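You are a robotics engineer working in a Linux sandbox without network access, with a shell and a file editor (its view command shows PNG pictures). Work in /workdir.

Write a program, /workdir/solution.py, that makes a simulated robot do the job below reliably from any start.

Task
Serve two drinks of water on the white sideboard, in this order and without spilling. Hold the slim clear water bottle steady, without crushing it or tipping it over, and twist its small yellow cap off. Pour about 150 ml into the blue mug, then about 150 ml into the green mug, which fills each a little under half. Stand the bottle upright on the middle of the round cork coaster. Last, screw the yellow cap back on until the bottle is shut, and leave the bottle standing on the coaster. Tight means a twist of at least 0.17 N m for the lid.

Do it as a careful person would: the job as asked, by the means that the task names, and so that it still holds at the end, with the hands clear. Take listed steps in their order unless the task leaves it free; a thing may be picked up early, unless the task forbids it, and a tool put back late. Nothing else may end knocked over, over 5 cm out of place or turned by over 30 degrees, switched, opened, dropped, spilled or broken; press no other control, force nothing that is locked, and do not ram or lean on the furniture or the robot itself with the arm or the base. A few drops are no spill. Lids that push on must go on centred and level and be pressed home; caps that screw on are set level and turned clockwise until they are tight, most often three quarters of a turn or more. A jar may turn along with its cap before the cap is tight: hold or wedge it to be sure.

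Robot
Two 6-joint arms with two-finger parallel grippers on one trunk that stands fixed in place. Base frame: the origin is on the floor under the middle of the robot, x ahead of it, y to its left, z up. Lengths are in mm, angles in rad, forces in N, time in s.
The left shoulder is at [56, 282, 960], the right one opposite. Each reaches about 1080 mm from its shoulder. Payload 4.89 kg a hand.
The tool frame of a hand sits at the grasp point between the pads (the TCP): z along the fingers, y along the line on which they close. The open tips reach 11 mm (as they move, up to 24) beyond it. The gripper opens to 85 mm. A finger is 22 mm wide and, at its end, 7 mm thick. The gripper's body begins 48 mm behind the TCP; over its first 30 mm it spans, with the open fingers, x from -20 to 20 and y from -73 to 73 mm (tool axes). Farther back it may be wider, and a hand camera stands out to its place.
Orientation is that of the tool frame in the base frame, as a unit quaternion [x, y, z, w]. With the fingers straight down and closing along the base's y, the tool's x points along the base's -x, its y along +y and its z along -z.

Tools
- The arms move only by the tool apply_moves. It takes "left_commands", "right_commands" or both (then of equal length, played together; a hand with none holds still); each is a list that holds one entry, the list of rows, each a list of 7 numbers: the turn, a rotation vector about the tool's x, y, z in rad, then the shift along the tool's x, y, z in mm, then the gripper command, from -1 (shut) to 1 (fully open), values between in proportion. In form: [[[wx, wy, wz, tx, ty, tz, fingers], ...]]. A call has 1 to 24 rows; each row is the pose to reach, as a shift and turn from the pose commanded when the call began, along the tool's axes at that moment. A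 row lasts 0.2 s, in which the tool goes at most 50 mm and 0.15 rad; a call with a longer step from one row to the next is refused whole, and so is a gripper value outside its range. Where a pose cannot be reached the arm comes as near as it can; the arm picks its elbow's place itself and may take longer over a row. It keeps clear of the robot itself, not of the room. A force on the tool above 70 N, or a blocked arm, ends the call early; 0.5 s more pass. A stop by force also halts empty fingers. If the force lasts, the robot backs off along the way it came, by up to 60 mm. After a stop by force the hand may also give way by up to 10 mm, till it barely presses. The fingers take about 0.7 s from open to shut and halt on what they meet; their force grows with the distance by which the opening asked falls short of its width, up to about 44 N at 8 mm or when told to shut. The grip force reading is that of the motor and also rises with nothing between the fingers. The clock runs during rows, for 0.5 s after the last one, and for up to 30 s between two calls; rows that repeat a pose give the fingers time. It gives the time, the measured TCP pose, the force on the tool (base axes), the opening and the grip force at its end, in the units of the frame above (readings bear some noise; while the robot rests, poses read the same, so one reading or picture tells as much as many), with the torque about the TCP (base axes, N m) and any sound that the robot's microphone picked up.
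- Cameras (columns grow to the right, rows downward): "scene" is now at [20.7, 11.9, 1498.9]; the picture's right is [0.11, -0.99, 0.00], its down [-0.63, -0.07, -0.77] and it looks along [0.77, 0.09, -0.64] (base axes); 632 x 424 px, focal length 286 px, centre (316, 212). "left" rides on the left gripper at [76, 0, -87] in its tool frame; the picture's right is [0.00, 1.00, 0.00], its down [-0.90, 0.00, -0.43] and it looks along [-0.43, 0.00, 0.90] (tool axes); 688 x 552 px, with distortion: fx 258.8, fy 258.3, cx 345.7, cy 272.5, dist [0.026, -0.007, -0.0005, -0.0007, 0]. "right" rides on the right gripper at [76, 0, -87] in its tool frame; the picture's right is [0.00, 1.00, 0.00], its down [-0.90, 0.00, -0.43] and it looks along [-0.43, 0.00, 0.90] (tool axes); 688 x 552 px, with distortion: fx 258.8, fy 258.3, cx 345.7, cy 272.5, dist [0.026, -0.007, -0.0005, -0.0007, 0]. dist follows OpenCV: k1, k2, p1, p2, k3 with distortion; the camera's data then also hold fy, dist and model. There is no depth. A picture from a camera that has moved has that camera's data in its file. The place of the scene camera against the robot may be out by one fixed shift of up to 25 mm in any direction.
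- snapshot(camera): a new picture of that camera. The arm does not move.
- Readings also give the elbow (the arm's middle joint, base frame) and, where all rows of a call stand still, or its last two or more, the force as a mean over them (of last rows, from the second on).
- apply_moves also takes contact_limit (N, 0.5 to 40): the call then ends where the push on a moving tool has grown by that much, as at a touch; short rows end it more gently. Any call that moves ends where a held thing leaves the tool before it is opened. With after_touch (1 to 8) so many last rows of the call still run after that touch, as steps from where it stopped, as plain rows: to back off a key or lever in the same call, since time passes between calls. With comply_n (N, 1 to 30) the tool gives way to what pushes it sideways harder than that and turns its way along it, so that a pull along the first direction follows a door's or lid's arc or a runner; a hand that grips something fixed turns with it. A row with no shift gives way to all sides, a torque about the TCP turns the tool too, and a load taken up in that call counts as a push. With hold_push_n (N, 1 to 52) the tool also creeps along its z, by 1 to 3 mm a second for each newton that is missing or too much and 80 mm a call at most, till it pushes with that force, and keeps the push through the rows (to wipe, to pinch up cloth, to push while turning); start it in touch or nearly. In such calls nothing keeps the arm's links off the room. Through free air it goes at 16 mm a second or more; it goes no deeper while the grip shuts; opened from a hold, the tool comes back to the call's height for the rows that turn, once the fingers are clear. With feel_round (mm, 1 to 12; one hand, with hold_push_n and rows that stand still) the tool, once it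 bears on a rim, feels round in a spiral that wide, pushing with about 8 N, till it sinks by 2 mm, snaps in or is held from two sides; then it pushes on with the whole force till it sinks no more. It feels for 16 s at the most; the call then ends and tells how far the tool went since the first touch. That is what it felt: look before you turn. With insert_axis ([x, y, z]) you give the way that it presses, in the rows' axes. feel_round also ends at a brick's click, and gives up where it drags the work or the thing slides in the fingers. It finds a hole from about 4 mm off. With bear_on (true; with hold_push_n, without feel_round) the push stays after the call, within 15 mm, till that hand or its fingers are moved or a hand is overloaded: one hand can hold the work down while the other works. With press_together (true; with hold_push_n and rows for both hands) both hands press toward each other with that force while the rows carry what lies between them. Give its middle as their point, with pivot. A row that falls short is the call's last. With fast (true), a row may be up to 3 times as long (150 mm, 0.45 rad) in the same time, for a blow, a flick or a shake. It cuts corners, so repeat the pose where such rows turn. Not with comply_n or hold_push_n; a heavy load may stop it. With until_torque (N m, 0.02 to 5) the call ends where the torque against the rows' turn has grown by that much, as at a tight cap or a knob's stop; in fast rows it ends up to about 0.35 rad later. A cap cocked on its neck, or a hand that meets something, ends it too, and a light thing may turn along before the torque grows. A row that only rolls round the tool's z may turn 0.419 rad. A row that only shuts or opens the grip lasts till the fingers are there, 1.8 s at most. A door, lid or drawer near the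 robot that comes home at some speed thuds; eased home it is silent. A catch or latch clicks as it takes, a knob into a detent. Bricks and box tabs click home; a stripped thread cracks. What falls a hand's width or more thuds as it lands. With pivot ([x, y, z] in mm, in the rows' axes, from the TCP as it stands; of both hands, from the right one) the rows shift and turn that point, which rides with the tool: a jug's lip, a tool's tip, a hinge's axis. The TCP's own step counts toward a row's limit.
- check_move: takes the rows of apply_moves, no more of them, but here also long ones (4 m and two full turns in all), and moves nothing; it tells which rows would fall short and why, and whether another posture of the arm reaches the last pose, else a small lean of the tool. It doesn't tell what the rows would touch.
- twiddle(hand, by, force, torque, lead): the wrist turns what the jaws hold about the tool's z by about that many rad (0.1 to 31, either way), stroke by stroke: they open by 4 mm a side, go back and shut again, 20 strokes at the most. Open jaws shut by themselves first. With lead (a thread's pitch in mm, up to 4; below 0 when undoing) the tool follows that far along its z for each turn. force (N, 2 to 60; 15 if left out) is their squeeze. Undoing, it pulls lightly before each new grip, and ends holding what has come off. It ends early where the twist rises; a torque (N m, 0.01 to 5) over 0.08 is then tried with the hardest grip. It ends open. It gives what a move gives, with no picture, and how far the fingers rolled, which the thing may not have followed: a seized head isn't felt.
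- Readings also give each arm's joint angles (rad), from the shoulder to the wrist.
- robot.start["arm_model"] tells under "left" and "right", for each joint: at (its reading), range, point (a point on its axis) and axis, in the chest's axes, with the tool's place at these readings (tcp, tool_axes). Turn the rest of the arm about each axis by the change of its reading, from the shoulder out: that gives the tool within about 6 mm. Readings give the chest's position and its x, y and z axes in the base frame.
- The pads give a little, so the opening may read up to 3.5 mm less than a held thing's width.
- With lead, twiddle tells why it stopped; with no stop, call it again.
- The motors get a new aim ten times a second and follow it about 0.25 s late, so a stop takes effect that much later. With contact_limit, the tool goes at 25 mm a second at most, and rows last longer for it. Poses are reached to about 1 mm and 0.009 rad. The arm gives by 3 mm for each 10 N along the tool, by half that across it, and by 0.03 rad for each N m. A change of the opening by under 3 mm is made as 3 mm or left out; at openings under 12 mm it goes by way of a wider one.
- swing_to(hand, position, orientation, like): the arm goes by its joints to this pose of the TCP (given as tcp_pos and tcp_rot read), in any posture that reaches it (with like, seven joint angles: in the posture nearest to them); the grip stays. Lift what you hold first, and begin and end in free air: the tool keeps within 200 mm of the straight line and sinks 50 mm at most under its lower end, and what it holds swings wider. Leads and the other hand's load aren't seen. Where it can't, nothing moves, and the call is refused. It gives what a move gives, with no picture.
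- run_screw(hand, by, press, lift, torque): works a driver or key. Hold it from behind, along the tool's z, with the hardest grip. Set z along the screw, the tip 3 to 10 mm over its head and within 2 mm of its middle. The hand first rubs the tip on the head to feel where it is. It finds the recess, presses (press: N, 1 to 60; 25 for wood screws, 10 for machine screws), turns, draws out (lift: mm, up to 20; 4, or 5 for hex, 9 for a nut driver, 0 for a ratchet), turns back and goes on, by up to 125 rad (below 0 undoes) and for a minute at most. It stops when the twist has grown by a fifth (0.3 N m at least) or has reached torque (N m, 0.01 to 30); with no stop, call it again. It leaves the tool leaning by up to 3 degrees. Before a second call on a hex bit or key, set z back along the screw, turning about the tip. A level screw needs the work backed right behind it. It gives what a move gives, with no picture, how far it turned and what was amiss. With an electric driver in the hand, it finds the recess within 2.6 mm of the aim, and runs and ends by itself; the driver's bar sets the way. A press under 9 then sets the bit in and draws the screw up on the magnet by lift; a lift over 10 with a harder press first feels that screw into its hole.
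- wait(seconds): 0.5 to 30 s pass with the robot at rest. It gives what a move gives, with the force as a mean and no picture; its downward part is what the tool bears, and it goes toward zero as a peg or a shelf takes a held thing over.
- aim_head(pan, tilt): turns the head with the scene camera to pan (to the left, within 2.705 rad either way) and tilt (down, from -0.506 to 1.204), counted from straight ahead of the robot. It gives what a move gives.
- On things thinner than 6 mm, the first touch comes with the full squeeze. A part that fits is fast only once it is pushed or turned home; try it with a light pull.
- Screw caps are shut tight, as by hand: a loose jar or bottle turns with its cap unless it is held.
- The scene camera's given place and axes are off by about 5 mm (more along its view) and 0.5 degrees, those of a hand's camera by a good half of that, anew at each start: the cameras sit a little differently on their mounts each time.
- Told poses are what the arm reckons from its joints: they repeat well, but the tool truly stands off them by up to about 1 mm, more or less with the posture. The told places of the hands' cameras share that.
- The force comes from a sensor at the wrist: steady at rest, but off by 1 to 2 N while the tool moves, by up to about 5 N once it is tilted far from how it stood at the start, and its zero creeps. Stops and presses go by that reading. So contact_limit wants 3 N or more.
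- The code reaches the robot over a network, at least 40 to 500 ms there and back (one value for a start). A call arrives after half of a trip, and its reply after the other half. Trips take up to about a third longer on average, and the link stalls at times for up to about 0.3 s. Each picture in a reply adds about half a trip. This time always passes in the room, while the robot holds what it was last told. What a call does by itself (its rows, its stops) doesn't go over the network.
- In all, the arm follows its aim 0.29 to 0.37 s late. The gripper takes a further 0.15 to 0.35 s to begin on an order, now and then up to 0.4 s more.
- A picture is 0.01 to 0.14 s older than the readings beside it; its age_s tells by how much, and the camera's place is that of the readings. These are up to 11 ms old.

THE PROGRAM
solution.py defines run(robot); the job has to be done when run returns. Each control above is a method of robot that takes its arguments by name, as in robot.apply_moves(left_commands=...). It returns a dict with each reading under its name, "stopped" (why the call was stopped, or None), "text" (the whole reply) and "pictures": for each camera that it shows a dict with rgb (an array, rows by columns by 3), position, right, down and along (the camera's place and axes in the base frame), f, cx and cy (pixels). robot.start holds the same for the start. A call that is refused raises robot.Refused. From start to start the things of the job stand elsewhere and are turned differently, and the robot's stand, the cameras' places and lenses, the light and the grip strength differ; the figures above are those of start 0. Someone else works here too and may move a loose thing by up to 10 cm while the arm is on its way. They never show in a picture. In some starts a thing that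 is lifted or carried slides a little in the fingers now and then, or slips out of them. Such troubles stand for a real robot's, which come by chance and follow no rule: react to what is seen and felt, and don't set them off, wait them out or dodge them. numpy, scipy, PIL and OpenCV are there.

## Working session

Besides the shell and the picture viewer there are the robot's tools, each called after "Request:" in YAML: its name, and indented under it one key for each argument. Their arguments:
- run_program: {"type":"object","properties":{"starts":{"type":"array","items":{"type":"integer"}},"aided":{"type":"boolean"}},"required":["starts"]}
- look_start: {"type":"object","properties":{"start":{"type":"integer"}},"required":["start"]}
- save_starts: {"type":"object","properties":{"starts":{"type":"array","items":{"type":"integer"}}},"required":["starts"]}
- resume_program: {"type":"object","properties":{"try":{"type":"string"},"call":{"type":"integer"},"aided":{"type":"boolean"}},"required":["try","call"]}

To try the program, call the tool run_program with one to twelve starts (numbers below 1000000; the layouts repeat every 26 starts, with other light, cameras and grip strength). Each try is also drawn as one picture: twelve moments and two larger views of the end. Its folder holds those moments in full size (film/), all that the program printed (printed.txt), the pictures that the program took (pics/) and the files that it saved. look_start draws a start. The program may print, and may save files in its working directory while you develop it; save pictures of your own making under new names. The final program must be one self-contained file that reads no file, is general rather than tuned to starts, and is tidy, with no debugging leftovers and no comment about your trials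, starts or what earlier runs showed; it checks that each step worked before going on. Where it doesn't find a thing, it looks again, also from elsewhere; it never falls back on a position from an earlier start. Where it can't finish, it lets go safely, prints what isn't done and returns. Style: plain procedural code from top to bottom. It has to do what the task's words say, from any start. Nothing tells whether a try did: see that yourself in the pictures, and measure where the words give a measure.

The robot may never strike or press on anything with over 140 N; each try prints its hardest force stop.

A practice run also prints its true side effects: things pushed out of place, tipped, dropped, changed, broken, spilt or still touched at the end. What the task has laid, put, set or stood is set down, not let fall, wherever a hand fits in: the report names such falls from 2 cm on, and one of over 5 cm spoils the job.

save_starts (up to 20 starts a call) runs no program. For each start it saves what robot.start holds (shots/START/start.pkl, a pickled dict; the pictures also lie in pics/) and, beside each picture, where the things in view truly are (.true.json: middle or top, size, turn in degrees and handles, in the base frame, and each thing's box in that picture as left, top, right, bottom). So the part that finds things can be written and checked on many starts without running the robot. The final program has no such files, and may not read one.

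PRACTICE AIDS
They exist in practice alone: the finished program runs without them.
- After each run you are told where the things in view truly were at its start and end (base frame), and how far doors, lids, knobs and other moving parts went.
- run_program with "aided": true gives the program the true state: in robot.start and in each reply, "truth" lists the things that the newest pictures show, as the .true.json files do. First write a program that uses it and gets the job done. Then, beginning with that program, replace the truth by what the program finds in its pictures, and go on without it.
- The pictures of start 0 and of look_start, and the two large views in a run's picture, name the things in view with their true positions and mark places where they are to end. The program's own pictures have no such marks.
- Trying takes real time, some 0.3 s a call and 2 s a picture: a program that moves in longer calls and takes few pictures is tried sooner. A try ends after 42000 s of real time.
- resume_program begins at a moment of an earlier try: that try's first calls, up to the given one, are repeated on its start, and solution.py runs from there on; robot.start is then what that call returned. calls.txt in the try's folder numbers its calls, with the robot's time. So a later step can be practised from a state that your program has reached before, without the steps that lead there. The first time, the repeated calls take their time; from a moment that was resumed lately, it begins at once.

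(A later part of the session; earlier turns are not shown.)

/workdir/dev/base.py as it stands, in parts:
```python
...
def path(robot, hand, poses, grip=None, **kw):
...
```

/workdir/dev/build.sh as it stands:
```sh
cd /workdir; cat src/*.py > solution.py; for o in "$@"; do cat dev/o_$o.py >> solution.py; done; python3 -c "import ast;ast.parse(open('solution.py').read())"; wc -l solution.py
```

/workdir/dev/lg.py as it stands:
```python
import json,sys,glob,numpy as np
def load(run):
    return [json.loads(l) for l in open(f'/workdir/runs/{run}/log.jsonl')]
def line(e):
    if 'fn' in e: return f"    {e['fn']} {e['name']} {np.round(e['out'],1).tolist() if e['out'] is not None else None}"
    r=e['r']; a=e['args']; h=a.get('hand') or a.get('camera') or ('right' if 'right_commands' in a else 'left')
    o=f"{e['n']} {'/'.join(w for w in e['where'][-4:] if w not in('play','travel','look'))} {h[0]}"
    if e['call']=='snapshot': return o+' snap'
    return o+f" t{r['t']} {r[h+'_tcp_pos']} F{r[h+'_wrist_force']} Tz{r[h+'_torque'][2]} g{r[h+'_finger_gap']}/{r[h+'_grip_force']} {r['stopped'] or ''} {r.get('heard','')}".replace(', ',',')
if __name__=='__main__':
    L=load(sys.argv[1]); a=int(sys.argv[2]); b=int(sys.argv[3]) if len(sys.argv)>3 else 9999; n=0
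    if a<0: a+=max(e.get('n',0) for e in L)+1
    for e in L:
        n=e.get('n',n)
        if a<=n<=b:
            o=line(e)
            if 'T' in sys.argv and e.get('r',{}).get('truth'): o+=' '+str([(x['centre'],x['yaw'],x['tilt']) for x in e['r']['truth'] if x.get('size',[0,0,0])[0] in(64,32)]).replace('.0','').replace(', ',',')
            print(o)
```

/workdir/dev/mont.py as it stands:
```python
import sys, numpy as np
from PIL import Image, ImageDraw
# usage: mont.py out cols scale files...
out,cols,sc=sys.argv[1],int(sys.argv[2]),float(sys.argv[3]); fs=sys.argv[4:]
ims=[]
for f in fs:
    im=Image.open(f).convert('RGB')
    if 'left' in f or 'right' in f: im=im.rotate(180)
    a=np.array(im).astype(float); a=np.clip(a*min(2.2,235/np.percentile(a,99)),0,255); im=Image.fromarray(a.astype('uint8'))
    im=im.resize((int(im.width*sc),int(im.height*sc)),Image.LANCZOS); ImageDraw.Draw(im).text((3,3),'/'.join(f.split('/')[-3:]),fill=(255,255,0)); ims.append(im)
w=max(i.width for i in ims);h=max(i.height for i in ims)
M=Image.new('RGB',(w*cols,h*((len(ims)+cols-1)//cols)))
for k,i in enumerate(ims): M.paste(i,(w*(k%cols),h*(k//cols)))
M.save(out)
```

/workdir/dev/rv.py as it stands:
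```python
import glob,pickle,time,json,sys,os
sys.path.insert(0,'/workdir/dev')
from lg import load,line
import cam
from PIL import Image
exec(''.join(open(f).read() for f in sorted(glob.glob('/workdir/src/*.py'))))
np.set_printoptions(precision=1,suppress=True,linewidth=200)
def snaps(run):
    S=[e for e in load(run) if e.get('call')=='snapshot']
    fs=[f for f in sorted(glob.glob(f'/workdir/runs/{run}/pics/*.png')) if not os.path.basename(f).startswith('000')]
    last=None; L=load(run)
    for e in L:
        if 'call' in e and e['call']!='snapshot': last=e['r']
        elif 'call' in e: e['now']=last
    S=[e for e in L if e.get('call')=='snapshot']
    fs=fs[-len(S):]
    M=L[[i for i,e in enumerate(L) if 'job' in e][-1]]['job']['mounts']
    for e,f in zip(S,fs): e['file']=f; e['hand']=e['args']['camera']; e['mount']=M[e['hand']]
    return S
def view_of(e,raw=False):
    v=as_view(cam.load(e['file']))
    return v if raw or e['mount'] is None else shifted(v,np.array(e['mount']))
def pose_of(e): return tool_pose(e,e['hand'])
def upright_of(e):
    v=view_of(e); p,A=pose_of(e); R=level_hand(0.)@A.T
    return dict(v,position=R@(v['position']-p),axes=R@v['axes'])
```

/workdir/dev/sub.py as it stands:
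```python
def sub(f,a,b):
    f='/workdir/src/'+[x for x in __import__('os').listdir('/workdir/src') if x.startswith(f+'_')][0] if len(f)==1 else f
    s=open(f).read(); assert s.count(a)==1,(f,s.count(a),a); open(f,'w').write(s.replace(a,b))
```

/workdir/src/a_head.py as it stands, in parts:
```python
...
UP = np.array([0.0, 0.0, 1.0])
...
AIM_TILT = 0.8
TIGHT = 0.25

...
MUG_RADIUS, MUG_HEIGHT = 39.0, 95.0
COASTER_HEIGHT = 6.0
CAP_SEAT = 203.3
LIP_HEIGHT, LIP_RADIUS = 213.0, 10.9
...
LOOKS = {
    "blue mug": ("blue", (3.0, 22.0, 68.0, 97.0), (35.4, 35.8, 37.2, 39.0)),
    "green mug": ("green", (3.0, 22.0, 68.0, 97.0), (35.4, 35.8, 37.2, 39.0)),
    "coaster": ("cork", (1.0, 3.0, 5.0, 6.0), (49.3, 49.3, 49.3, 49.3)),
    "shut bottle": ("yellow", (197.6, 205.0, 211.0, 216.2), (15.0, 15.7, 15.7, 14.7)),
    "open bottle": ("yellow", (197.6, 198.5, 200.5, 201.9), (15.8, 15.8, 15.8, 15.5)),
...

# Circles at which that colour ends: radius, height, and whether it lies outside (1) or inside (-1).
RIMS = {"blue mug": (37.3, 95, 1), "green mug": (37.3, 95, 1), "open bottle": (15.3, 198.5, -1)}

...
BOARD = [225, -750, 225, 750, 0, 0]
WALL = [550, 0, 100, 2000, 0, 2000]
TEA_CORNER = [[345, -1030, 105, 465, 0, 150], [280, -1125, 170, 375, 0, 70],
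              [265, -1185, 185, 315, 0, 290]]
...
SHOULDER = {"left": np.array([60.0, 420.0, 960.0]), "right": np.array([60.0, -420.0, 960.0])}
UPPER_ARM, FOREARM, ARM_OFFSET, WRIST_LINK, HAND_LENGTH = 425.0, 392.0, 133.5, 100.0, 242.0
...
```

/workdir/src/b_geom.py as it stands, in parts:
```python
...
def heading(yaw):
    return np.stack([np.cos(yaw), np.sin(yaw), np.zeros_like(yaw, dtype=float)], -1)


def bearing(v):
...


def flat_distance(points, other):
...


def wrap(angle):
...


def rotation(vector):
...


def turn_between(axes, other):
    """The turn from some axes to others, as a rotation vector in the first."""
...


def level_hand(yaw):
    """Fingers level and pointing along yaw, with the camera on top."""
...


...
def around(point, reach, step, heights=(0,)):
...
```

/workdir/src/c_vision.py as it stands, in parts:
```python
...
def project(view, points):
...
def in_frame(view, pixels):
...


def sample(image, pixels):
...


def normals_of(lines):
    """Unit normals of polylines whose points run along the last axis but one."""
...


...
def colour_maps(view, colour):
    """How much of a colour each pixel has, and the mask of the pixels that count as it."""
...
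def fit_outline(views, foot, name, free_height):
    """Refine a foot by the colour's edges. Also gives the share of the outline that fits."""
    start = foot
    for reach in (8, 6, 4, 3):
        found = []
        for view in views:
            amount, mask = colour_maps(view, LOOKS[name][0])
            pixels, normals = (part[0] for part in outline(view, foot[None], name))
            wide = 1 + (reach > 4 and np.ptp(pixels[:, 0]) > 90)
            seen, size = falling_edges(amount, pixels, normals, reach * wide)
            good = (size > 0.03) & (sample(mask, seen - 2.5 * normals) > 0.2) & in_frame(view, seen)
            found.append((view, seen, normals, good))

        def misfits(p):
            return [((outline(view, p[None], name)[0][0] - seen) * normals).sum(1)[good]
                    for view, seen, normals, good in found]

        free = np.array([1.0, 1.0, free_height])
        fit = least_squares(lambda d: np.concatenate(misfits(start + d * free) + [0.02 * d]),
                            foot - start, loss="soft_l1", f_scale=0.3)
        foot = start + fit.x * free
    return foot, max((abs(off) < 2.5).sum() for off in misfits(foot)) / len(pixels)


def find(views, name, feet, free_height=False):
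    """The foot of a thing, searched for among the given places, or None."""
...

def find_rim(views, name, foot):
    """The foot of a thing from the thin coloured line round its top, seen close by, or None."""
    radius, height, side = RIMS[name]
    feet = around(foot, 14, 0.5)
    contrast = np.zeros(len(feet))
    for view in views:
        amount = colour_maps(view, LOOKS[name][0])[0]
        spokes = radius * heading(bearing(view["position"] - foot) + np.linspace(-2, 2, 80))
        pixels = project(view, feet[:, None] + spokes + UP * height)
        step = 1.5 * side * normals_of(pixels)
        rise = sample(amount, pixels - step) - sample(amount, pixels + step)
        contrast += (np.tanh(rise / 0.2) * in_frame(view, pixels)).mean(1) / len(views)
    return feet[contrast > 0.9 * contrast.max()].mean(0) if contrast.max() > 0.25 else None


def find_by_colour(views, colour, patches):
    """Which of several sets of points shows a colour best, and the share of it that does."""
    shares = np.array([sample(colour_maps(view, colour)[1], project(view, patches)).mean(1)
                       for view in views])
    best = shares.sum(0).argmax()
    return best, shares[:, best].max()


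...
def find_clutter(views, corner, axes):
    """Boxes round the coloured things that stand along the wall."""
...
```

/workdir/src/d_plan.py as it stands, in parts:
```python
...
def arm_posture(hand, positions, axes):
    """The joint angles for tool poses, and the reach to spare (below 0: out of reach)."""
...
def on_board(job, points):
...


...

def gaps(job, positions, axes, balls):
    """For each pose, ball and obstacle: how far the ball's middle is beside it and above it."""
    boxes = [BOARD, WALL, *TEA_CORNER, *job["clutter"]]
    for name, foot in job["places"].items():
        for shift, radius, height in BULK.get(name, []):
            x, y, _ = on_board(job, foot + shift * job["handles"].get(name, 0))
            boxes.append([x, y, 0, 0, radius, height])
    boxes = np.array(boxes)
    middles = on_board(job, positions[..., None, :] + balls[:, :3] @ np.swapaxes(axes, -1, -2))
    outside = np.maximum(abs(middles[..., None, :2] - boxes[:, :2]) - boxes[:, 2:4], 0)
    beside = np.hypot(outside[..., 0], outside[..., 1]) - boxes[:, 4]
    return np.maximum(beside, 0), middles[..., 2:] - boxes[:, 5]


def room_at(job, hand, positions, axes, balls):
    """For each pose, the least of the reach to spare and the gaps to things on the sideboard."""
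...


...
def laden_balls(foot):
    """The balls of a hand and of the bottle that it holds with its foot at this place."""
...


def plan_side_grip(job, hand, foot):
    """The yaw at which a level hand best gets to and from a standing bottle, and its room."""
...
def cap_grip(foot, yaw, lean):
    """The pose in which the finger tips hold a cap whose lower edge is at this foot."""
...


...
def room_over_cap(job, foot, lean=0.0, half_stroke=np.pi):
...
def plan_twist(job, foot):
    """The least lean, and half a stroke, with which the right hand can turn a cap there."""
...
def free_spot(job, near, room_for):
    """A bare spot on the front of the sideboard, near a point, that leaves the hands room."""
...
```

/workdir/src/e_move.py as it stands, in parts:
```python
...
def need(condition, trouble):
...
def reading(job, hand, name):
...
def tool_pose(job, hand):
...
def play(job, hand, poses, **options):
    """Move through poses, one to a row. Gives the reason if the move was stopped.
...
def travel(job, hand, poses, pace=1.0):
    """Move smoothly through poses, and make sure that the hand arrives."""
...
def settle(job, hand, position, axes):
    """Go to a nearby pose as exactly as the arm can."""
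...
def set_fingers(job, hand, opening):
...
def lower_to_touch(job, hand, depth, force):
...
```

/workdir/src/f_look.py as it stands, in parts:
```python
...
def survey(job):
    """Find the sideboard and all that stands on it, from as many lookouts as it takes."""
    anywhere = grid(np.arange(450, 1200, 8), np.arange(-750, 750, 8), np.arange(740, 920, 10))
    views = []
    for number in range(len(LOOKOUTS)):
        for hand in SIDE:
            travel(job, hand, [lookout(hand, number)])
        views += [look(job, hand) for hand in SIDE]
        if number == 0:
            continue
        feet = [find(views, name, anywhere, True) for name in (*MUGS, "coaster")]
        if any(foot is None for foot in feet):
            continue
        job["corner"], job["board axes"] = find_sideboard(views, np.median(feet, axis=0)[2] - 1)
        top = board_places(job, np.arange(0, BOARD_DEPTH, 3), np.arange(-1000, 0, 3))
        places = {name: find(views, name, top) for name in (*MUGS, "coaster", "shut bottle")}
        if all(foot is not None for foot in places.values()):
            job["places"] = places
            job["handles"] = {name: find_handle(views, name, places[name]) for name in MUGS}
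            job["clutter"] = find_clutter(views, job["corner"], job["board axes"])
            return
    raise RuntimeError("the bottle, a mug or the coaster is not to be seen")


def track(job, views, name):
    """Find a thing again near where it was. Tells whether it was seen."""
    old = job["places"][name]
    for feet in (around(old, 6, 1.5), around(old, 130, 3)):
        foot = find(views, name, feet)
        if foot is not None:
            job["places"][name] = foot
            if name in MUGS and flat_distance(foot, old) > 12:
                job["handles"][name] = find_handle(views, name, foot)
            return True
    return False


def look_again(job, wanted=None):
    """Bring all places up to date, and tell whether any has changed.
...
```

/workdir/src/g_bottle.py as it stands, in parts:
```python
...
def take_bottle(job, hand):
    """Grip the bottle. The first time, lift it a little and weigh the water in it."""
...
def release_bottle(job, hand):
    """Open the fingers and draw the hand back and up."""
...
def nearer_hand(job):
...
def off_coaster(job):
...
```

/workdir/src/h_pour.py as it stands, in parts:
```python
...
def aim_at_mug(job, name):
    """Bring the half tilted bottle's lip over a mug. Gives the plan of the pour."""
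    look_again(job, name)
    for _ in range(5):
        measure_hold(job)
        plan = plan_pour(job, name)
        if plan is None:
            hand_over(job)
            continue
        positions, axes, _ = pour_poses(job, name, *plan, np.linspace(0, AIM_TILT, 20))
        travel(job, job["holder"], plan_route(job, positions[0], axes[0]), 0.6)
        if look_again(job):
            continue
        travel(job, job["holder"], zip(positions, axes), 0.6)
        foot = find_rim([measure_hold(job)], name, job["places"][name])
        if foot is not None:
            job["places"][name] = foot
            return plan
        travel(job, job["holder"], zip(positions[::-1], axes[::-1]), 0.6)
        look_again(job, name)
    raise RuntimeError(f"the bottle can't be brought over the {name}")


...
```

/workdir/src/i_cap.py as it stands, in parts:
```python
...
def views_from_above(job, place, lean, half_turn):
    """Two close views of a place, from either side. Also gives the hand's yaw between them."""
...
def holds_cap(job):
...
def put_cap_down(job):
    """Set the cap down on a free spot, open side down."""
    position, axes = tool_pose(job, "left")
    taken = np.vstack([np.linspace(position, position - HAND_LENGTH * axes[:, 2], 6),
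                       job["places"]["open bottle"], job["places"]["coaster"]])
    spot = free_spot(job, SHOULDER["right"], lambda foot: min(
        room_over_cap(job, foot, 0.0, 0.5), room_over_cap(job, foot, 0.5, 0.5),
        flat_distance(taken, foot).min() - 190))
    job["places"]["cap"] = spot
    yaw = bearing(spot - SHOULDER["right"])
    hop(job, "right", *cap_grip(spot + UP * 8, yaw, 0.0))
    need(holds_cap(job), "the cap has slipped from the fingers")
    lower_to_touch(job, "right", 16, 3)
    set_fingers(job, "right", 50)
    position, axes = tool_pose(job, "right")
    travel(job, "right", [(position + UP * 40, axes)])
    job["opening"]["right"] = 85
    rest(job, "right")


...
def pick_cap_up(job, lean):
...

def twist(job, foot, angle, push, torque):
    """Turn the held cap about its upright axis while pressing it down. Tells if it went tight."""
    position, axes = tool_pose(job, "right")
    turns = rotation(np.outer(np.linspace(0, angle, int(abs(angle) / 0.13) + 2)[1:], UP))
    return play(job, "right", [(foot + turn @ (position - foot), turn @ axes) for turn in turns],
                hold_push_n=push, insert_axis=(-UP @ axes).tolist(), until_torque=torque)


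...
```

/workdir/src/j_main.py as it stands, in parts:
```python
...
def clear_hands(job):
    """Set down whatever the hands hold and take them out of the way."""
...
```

```bash
cd /workdir && python3 dev/lg.py 016_start53 13 33 T | grep -vE "mug|coaster|load_on" | cut -c1-170 | head -32; python3 dev/lg.py 016_start53 46 48 T | cut -c1-170; python3 dev/lg.py 016_start75 -8 999 T | cut -c1-170 | head -20; python3 dev/mont.py /tmp/m.png 3 0.7 $(ls runs/016_start53/pics/*left.png | tail -2) $(ls runs/016_start75/pics/*right.png | tail -2) $(ls runs/016_start64/pics/*right.png | tail -1) $(ls runs/016_start77/pics/*right.png | tail -1)
```

```text
13 take_bottle/reach_round_bottle/look_again l snap [([603,347,928],160,0),([603,347,1032],160,0)]
14 take_bottle/reach_round_bottle/look_again r snap [([603,347,928],160,0),([603,347,1032],160,0)]
    find ['shut bottle'] [599.7, 346.6, 823.7]
15 take_bottle/reach_round_bottle l t28.6 [535.8,329.5,935.2] F[-2.0,-0.7,-2.5] Tz-0.02 g85.1/0.0   [([603,347,928],160,0),([603,347,1032],160,0)]
16 take_bottle/reach_round_bottle/centre_on_bottle l snap [([603,347,928],160,0),([603,347,1032],160,0)]
    find ['shut bottle'] [605.7, 348.4, 823.0]
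17 reach_round_bottle/centre_on_bottle l t31.3 [605.9,348.4,935.3] F[-2.1,0.0,-2.9] Tz-0.15 g85.1/0.1   [([603,347,928],160,0),([603,347,1032],160,0)]
18 take_bottle/reach_round_bottle/centre_on_bottle l snap [([603,347,928],160,0),([603,347,1032],160,0)]
    find ['shut bottle'] None
19 reach_round_bottle/hop l t34.9 [538.0,330.4,1074.9] F[-2.1,-0.3,-2.6] Tz-0.08 g85.1/0.2   [([603,347,928],160,0),([603,347,1032],160,0)]
20 take_bottle/reach_round_bottle/look_again l snap [([603,347,928],160,0),([603,347,1032],160,0)]
21 take_bottle/reach_round_bottle/look_again r snap [([603,347,928],160,0),([603,347,1032],160,0)]
    find ['shut bottle'] [600.6, 346.9, 823.0]
22 take_bottle/reach_round_bottle l t37.9 [538.0,330.1,935.2] F[-2.1,-0.1,-2.4] Tz-0.11 g85.1/0.1   [([603,347,928],160,0),([603,347,1032],160,0)]
23 take_bottle/reach_round_bottle/centre_on_bottle l snap [([603,347,928],160,0),([603,347,1032],160,0)]
    find ['shut bottle'] [605.7, 348.3, 822.8]
24 reach_round_bottle/centre_on_bottle l t40.6 [605.3,347.8,934.7] F[-2.2,-0.2,-2.8] Tz-0.08 g85.1/0.0   [([603,347,928],160,0),([603,347,1032],160,0)]
25 take_bottle/reach_round_bottle/centre_on_bottle l snap [([603,347,928],160,0),([603,347,1032],160,0)]
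    find ['shut bottle'] None
26 reach_round_bottle/hop l t44.1 [538.6,329.7,1074.7] F[-1.8,-0.3,-2.3] Tz-0.06 g85.1/0.1   [([603,347,928],160,0),([603,347,1032],160,0)]
27 take_bottle/reach_round_bottle/look_again l snap [([603,347,928],160,0),([603,347,1032],160,0)]
28 take_bottle/reach_round_bottle/look_again r snap [([603,347,928],160,0),([603,347,1032],160,0)]
    find ['shut bottle'] [600.7, 346.6, 822.8]
29 take_bottle/reach_round_bottle l t47.1 [538.0,329.1,934.6] F[-2.0,-0.2,-2.8] Tz-0.09 g85.1/0.1   [([603,347,928],160,0),([603,347,1032],160,0)]
30 take_bottle/reach_round_bottle/centre_on_bottle l snap [([603,347,928],160,0),([603,347,1032],160,0)]
    find ['shut bottle'] [605.4, 348.5, 822.8]
31 reach_round_bottle/centre_on_bottle l t49.8 [606.0,348.6,935.0] F[-2.0,0.0,-3.3] Tz-0.1 g85.1/0.1   [([603,347,928],160,0),([603,347,1032],160,0)]
32 take_bottle/reach_round_bottle/centre_on_bottle l snap [([603,347,928],160,0),([603,347,1032],160,0)]
    find ['shut bottle'] [603.6, 348.0, 822.7]
33 reach_round_bottle/centre_on_bottle l t51.5 [603.5,347.9,935.0] F[-1.7,-0.1,-3.0] Tz-0.08 g85.1/0.1   [([603,347,928],160,0),([603,347,1032],160,0)]
46 take_bottle/grip_bottle/set_fingers l t68.8 [603.6,348.1,935.2] F[-1.8,-0.5,-3.1] Tz-0.06 g66.5/0.1   [([603,347,928],160,0),([603,347,1032],160,0)]
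47 take_bottle/grip_bottle/set_fingers l t70.6 [603.4,348.0,935.3] F[-2.4,-1.2,-2.3] Tz-0.02 g59.7/9.0   [([603,347,928],160,0),([603,348,1032],160,0)]
48 take_bottle/grip_bottle/measure_hold l snap [([603,347,928],160,0),([603,348,1032],160,0)]
    find ['shut bottle'] None
146 take_bottle/reach_round_bottle/look_again l snap [([745,-193,929],-178,0),([684,17,829],-35,0)]
147 take_bottle/reach_round_bottle/look_again r snap [([745,-193,929],-178,0),([684,17,829],-35,0)]
    find ['blue mug'] [792.4, 60.2, 823.6]
    find ['green mug'] [803.5, -98.5, 823.6]
    find ['coaster'] None
    find ['coaster'] None
    find ['open bottle'] None
    find ['open bottle'] None
    find ['cap'] [683.1, 18.8, 823.6]
148 reach_round_bottle/look_again l t261.3 [560.2,150.1,1270.6] F[-0.6,0.9,-0.2] Tz-0.05 g85.1/0.0   [([745,-193,929],-178,0),([684,17,829],-35,0)]
149 take_bottle/reach_round_bottle/look_again l snap [([745,-193,929],-178,0),([684,17,829],-35,0)]
    find ['open bottle'] None
    find ['open bottle'] None
150 reach_round_bottle/look_again l t263.2 [580.7,269.9,1240.8] F[-0.3,-0.5,0.9] Tz0.02 g85.1/0.1   [([745,-193,929],-178,0),([684,17,829],-35,0)]
151 reach_round_bottle/look_again l t265.2 [729.6,210.1,1239.3] F[-0.8,0.1,0.5] Tz0.02 g85.1/0.1   [([745,-193,929],-178,0),([684,17,829],-35,0)]
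152 take_bottle/reach_round_bottle/look_again l snap [([745,-193,929],-178,0),([684,17,829],-35,0)]
    find ['open bottle'] None
    find ['open bottle'] [770.0, -135.1, 823.6]
153 reach_round_bottle/look_again l t267.3 [581.0,270.1,1241.2] F[0.1,-0.5,0.4] Tz-0.01 g85.1/0.1   [([745,-193,929],-178,0),([684,17,829],-35,0)]
```

View /tmp/m.png

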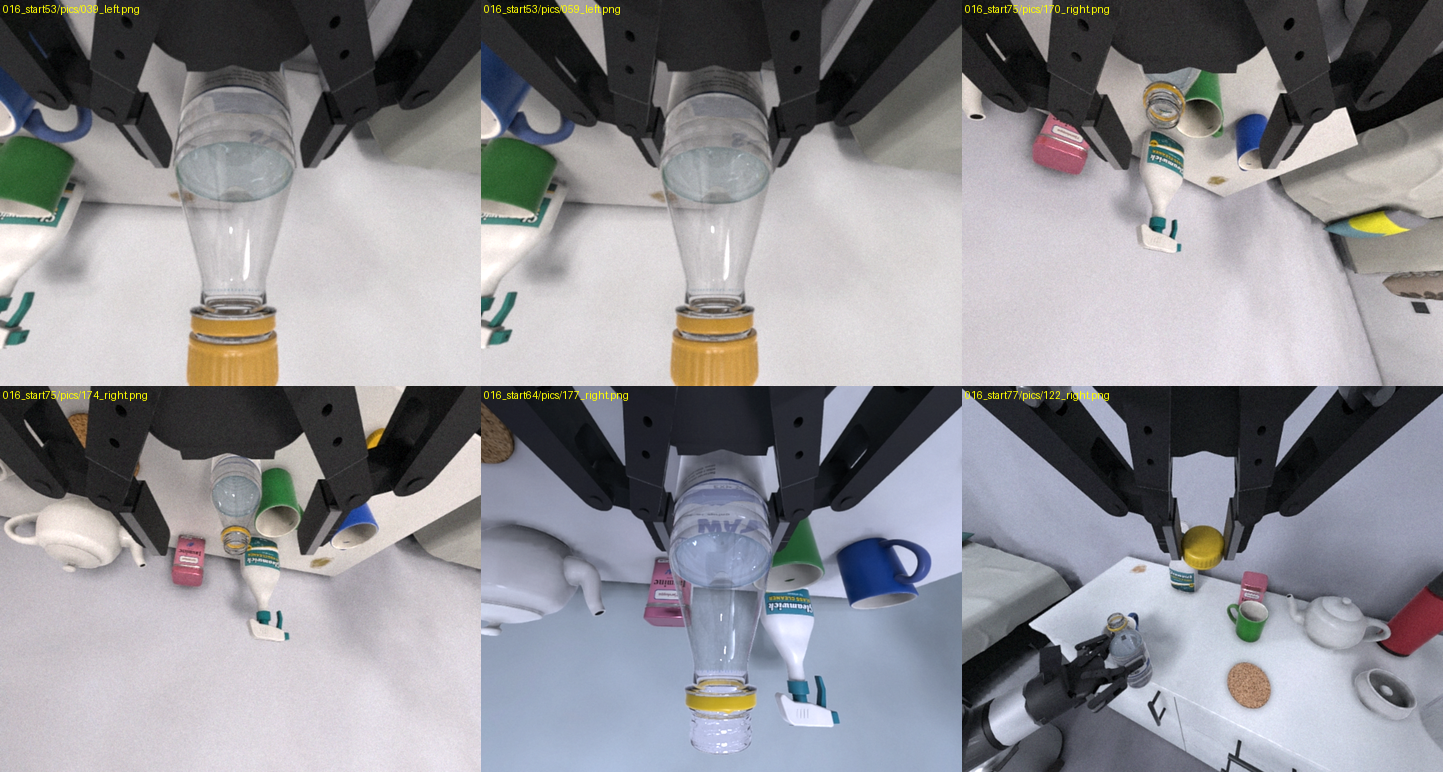

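```bash
cd /workdir && cat >> dev/rv.py <<'E'
def job_of(run,n=None):
    L=[e for e in load(run) if 'job' in e and (n is None or e['n']<=n)]
    job=dict(L[-1]['job']); job['now']=[e for e in L if e['call']!='snapshot'][-1]['r']
    for k in ("corner", "board axes", "hold"):
        if k in job: job[k] = np.array(job[k])
    for k in ("places", "handles", "mounts"):
        job[k] = {a: None if b is None else np.array(b) for a, b in job[k].items()}
    return job
E
cat > dev/x11.py <<'E'
exec(open('/workdir/dev/rv.py').read())
job=job_of('016_start64'); print({k:on_board(job,v) for k,v in job['places'].items()},job['hold'])
f=job['places']['coaster']+UP*6; y,r=plan_side_grip(job,'right',f); A=level_hand(y); g=f+UP*20-A@job['hold']
p,B=tool_pose(job,'right'); balls=laden_balls(job['hold'])
print(y,r,room_at(job,'right',np.array([p,g]),np.array([B,A]),balls),arm_posture('right',np.array([p,g]),np.array([B,A]))[1],bearing(B[:,2]))
for w in np.linspace(0,1,6):
    q=p+(g-p)*w; print(q,[int(arm_posture('right',q,level_hand(bearing(q-SHOULDER['right'])+t))[1]) for t in np.linspace(-1,1,11)])
print(wrap(bearing(np.array([B,A])[...,2])-bearing(np.array([p,g])-SHOULDER['right'])))
E
python3 dev/x11.py | head -20
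```

```text
{'blue mug': array([ 231.7, -274.9,    0. ]), 'green mug': array([ 187.2, -454.3,    0. ]), 'coaster': array([ 117.9, -776.3,    0. ]), 'open bottle': array([  99.8, -548.7,   -0.7]), 'cap': array([  57.9, -299.4,    0. ])} [-111.6   -0.1    4.7]
-0.29314472976062633 32.10426845439311 [ 52.5 -33. ] [105.8 103.4] 0.05943662757778271
[ 650.5 -336.1  933.4] [3, 68, 126, 135, 112, 104, 107, 41, -26, -92, -87]
[ 647.9 -381.5  938.6] [2, 67, 126, 128, 105, 97, 105, 38, -30, -95, -85]
[ 645.3 -426.9  943.8] [2, 67, 126, 124, 101, 93, 101, 37, -31, -97, -83]
[ 642.7 -472.3  949. ] [2, 67, 126, 124, 101, 92, 101, 37, -32, -97, -83]
[ 640.  -517.7  954.2] [2, 67, 126, 127, 104, 96, 104, 38, -30, -95, -84]
[ 637.4 -563.1  959.4] [3, 68, 126, 133, 110, 102, 107, 41, -27, -93, -87]
[-0.1 -0.1]
```

```bash
cd /workdir && cat > /tmp/e.py <<'E'
import sys; sys.path.insert(0,'dev')
from sub import sub
sub('c','''    return foot, max((abs(off) < 2.5).sum() for off in misfits(foot)) / len(pixels)''',
'''    return foot, max((abs(off) < 2.5).sum() / max(in_frame(view, seen).sum(), 28)
                     for off, (view, seen, _, _) in zip(misfits(foot), found))''')
s=open('src/c_vision.py').read()
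a=s.index('def find_rim'); b=s.index('def find_by_colour')
s=s[:a]+'''def rim_contrast(view, feet, name):
    """For each foot, how sharply the colour ends along the nearer part of the rim (1 at best)."""
    radius, height, side, _ = RIMS[name]
    amount = colour_maps(view, LOOKS[name][0])[0]
    spokes = radius * heading(bearing(view["position"] - feet)[:, None] + np.linspace(-2, 2, 60))
    pixels = project(view, feet[:, None] + spokes + UP * height)
    step = 1.5 * side * normals_of(pixels)
    rise = sample(amount, pixels - step) - sample(amount, pixels + step)
    return (np.tanh(rise / 0.2) * in_frame(view, pixels)).mean(1)


def find_rim(views, name, feet):
    """The foot of a thing from the thin coloured line round its top, seen close by, or None."""
    contrast = np.array([rim_contrast(view, feet, name) for view in views])
    total = contrast.sum(0)
    best = total.argmax()
    if contrast[:, best].max() < RIMS[name][3]:
        return None
    return feet[(total > 0.9 * total[best]) & (flat_distance(feet, feet[best]) < 3)].mean(0)


'''+s[b:]
open('src/c_vision.py','w').write(s)
sub('a','''# Circles at which that colour ends: radius, height, and whether it lies outside (1) or inside (-1).
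RIMS = {"blue mug": (37.3, 95, 1), "green mug": (37.3, 95, 1), "open bottle": (15.3, 198.5, -1)}''',
'''# Circles at which that colour ends: radius, height, the side it lies on (1: outside), and the
# least contrast that counts.
RIMS = {"blue mug": (37.3, MUG_HEIGHT, 1, 0.25), "green mug": (37.3, MUG_HEIGHT, 1, 0.25),
        "open bottle": (15.3, 198.5, -1, 0.5)}''')
sub('h','name, job["places"][name])\n        if foot','name, around(job["places"][name], 14, 0.5))\n        if foot')
sub('f','''    for feet in (around(old, 6, 1.5), around(old, 130, 3)):
        foot = find(views, name, feet)''','''    finder = find_rim if name == "open bottle" else find
    for feet in (around(old, 6, 1.5), around(old, 120, 2.5)):
        foot = finder(views, name, feet)''')
sub('d','[BOARD, WALL, *TEA_CORNER, *job["clutter"]]','[BOARD, WALL, *job["clutter"]]')
sub('f','''            job["clutter"] = find_clutter(views, job["corner"], job["board axes"])
''','''            job["clutter"] = find_clutter(views, job["corner"], job["board axes"]) + tea_corner(job)
''')
sub('d','''def gaps(job''','''def tea_corner(job):
    """Boxes round the white tea things, which begin only beyond the things of the job."""
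    things = on_board(job, np.array(list(job["places"].values())))
    boxes = []
    for x, y, deep, wide, rounding, height in TEA_CORNER:
        beside = things[things[:, 0] > x - deep - 55, 1]
        boxes.append([x, min([y, *(beside - wide - 55)]), deep, wide, rounding, height])
    return boxes


def gaps(job''')
sub('i','''    taken = np.vstack([np.linspace(position, position - HAND_LENGTH * axes[:, 2], 6),
                       job["places"]["open bottle"], job["places"]["coaster"]])
    spot = free_spot(job, SHOULDER["right"], lambda foot: min(
        room_over_cap(job, foot, 0.0, 0.5), room_over_cap(job, foot, 0.5, 0.5),
        flat_distance(taken, foot).min() - 190))
''','''    taken = np.vstack([np.linspace(position, position - HAND_LENGTH * axes[:, 2], 6),
                       job["places"]["open bottle"], job["places"]["coaster"]])
    posts = [[x, y, 0, 0, 50, 220] for x, y, _ in on_board(job, taken)]
    crowded = dict(job, clutter=job["clutter"] + posts)
    lean = plan_twist(job, job["places"]["coaster"] + UP * (COASTER_HEIGHT + CAP_SEAT))[0]
    spot = free_spot(crowded, SHOULDER["right"], lambda foot: min(
        room_over_cap(crowded, foot, 0.0, 0.5), room_over_cap(crowded, foot, lean, 0.5)))
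''')
s=open('src/i_cap.py').read()
a=s.index('def twist')
s=s[:a]+'''def turned_poses(job, pivot, angle, step):
    """Poses that take the right hand by an angle round an upright axis."""
    position, axes = tool_pose(job, "right")
    turns = rotation(np.outer(np.linspace(0, angle, int(abs(angle) / step) + 2)[1:], UP))
    return [(pivot + turn @ (position - pivot), turn @ axes) for turn in turns]


def twist(job, pivot, angle, step, push):
    """Turn the held cap clockwise while pressing it down. Tells how far, and if it came up hard."""
    axes = tool_pose(job, "right")[1]
    stopped = play(job, "right", turned_poses(job, pivot, -angle, step), hold_push_n=push,
                   insert_axis=(-UP @ axes).tolist(), until_torque=TIGHT + 0.05 - twist_felt(job))
    need(not stopped or "torque" in stopped, stopped)
    return np.linalg.norm(turn_between(axes, tool_pose(job, "right")[1])), bool(stopped)


def twist_felt(job):
    return np.clip(-reading(job, "right", "torque")[2], 0, TIGHT)


def set_cap_on(job, lean, half_stroke):
    """Set the held cap on the neck. Gives the place of its lower edge and the hand's middle yaw."""
    foot = job["places"]["open bottle"]
    for _ in range(3):
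        views, yaw = views_from_above(job, foot + UP * CAP_SEAT, lean, half_stroke)
        foot = find_rim(views, "open bottle", around(foot, 14, 0.5))
        need(foot is not None, "the bottle's neck is not to be seen")
        need(holds_cap(job), "the cap has slipped from the fingers")
        travel(job, "right", [cap_grip(foot + UP * (LIP_HEIGHT + 20), yaw + half_stroke, lean)])
        above, axes = cap_grip(foot + UP * (LIP_HEIGHT + 4), yaw + half_stroke, lean)
        settle(job, "right", above, axes)
        lower_to_touch(job, "right", 18, 3)
        height = LIP_HEIGHT + 4 + (tool_pose(job, "right")[0] - above)[2]
        if height < LIP_HEIGHT - 3.5:
            return foot + UP * height, yaw
    raise RuntimeError("the cap doesn't go over the neck")


def screw_cap_down(job, seat, yaw, lean, half_stroke):
    """Turn the cap stroke by stroke until it is tight. Gives the angle that it has turned by.

    A bottle that the other hand can't reach is kept from turning by pressing it on the coaster.
    """
    push, grip = (4, 26) if job["holder"] else (25, 22)
    turned = 0.0
    while turned < 3 * np.pi:
        set_fingers(job, "right", grip)
        need(holds_cap(job), "the fingers missed the cap")
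        angle, hard = twist(job, seat, 2 * half_stroke, 0.13, push)
        turned += angle
        if hard and twist_felt(job) < TIGHT:
            hard = twist(job, seat, 0.15, 0.01, push)[1]
        if hard:
            return turned
        position, axes = tool_pose(job, "right")
        travel(job, "right", [(position + UP * 0.3 * (push - 4), axes)])
        set_fingers(job, "right", 42)
        travel(job, "right", turned_poses(job, seat, angle, 0.13))
        settle(job, "right", *cap_grip(seat - UP * min(0.5 * turned, 2.4), yaw + half_stroke, lean))
    raise RuntimeError("the cap doesn't go tight")


def close_bottle(job):
    if job["holder"] == "right":
        release_bottle(job, "right")
    lean, half_stroke = plan_twist(job, job["places"]["open bottle"] + UP * CAP_SEAT)
    if lean and holds_cap(job):
        put_cap_down(job)
    if not holds_cap(job):
        pick_cap_up(job, lean)
    if job["holder"] is None and nearer_hand(job) == "left":
        take_bottle(job, "left")
    seat, yaw = set_cap_on(job, lean, half_stroke)
    turned = screw_cap_down(job, seat, yaw, lean, half_stroke)
    job["bottle"] = "shut bottle"
    job["places"]["shut bottle"] = job["places"].pop("open bottle")
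    need(turned > np.pi, "the cap has jammed askew")
    clear_hands(job)
    look_again(job, "shut bottle")
    need(off_coaster(job) < 12, "the bottle isn't on the middle of the coaster")
'''
open('src/i_cap.py','w').write(s)
sub('a','TIGHT = 0.25','TIGHT = 0.23')
E
python3 /tmp/e.py; cat > dev/x12.py <<'E'
exec(open('/workdir/dev/rv.py').read())
for run in ['016_start75','016_start64','016_start58','016_start69','016_start54','016_start56']:
    o=[]
    for e in snaps(run):
        if e['job']['bottle'][0]!='o' or not(('look_again' in e['where'] and e['job']['holder'] is None) or (e['where'][-2]=='views_from_above' and 'pick_cap_up' not in e['where'])): continue
        b=[x for x in e['r']['truth'] if x['name'].startswith('still')]
        if not b or len(o)>7: continue
        t=np.array(b[0]['centre'])-UP*106.5; v=view_of(e)
        F=around(t,6,.5); c=rim_contrast(v,F,'open bottle'); G=around(t,120,2.5); G=G[flat_distance(G,t)>15]
        o.append(f"d{np.linalg.norm(v['position']-t-UP*200):.0f} {c.max():.2f}{(F[c.argmax()]-t)[:2]} x{rim_contrast(v,G,'open bottle').max():.2f}")
    print(run,*o,sep=' | ')
E
python3 dev/x12.py | head -20
```

```text
016_start75 | d617 0.92[-3.   4.5] x0.45 | d201 0.73[-2.  -0.5] x0.61 | d534 0.91[-4.   3.5] x0.76 | d514 0.81[-0.5  2.5] x0.74 | d618 0.88[-3.   4.5] x0.43 | d162 0.59[-0.5 -0.5] x0.49 | d618 0.88[-3.   4.5] x0.45 | d201 0.74[-2.  -0.5] x0.61
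016_start64 | d709 0.59[-2.5  5. ] x0.35 | d210 0.75[-5.  1.] x0.56 | d598 0.00[-6. -6.] x0.20 | d626 0.00[-6. -6.] x0.04 | d842 0.00[-6. -6.] x0.00
016_start58 | d183 0.93[-1.5  1. ] x0.60 | d183 0.65[-1. -1.] x0.61
016_start69 | d187 0.90[-1.  0.] x0.67 | d187 0.75[-0.5 -1. ] x0.67
016_start54 | d175 0.83[-0.5  0.5] x0.58 | d176 0.73[ 0.  -0.5] x0.58
016_start56 | d184 0.81[-1.  0.] x0.60 | d185 0.69[ 1.  -1.5] x0.58
```

```bash
cd /workdir && cat > /tmp/e.py <<'E'
import sys; sys.path.insert(0,'dev')
from sub import sub
sub('c','''    amount = colour_maps(view, LOOKS[name][0])[0]
    spokes = radius''','''    amount, mask = colour_maps(view, LOOKS[name][0])
    spokes = radius''')
sub('c','''    return (np.tanh(rise / 0.2) * in_frame(view, pixels)).mean(1)''','''    filled = sample(mask, project(view, feet[:, None] + spokes / 2 + UP * height))
    return ((np.tanh(rise / 0.2) - filled) * in_frame(view, pixels)).mean(1)''')
E
python3 /tmp/e.py; python3 dev/x12.py | head -20;  python3 - <<'E' | head -20
exec(open('/workdir/dev/rv.py').read())
for run,name,v,g,t,f in pickle.load(open('dev/rims.pkl','rb')):
    p=find_rim([v],name,around(g,14,.5)); print(None if p is None else p-t, rim_contrast(v,around(g,14,.5),name).max().round(2),end=';')
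E
sh dev/build.sh dry log
```

```text
016_start75 | d617 0.69[ 0.  -0.5] x0.45 | d201 0.72[-1.5 -0.5] x0.61 | d534 0.86[-2.5  1.5] x0.55 | d514 0.77[-0.5  2. ] x0.39 | d618 0.83[-1.5  1.5] x0.43 | d162 0.59[-0.5 -0.5] x0.49 | d618 0.71[-0.5  0.5] x0.45 | d201 0.73[-1.5  0. ] x0.61
016_start64 | d709 0.45[-1.   0.5] x0.29 | d210 0.74[-4.5  0.5] x0.56 | d598 0.00[-6. -6.] x0.20 | d626 0.00[-6. -6.] x0.04 | d842 0.00[-6. -6.] x0.00
016_start58 | d183 0.93[-1.5  1. ] x0.57 | d183 0.65[-1. -1.] x0.44
016_start69 | d187 0.90[-1.  0.] x0.37 | d187 0.75[-0.5 -1. ] x0.50
016_start54 | d175 0.83[-0.5  0.5] x0.43 | d176 0.73[ 0.  -0.5] x0.36
016_start56 | d184 0.81[-1.  0.] x0.51 | d185 0.69[ 1.  -1.5] x0.54
[-3.6  1.7  5.1] 0.42;[-0.6  0.8 -1.8] 0.43;[-2.9  0.9  2.6] 0.41;[-1.5  2.2  0.2] 0.43;[-0.5  3.8  0.2] 0.35;[-0.3  1.7  0.2] 0.48;[-1.7  0.9 -0.7] 0.49;[-2.   0.6 -0.5] 0.41;1274 solution.py
```

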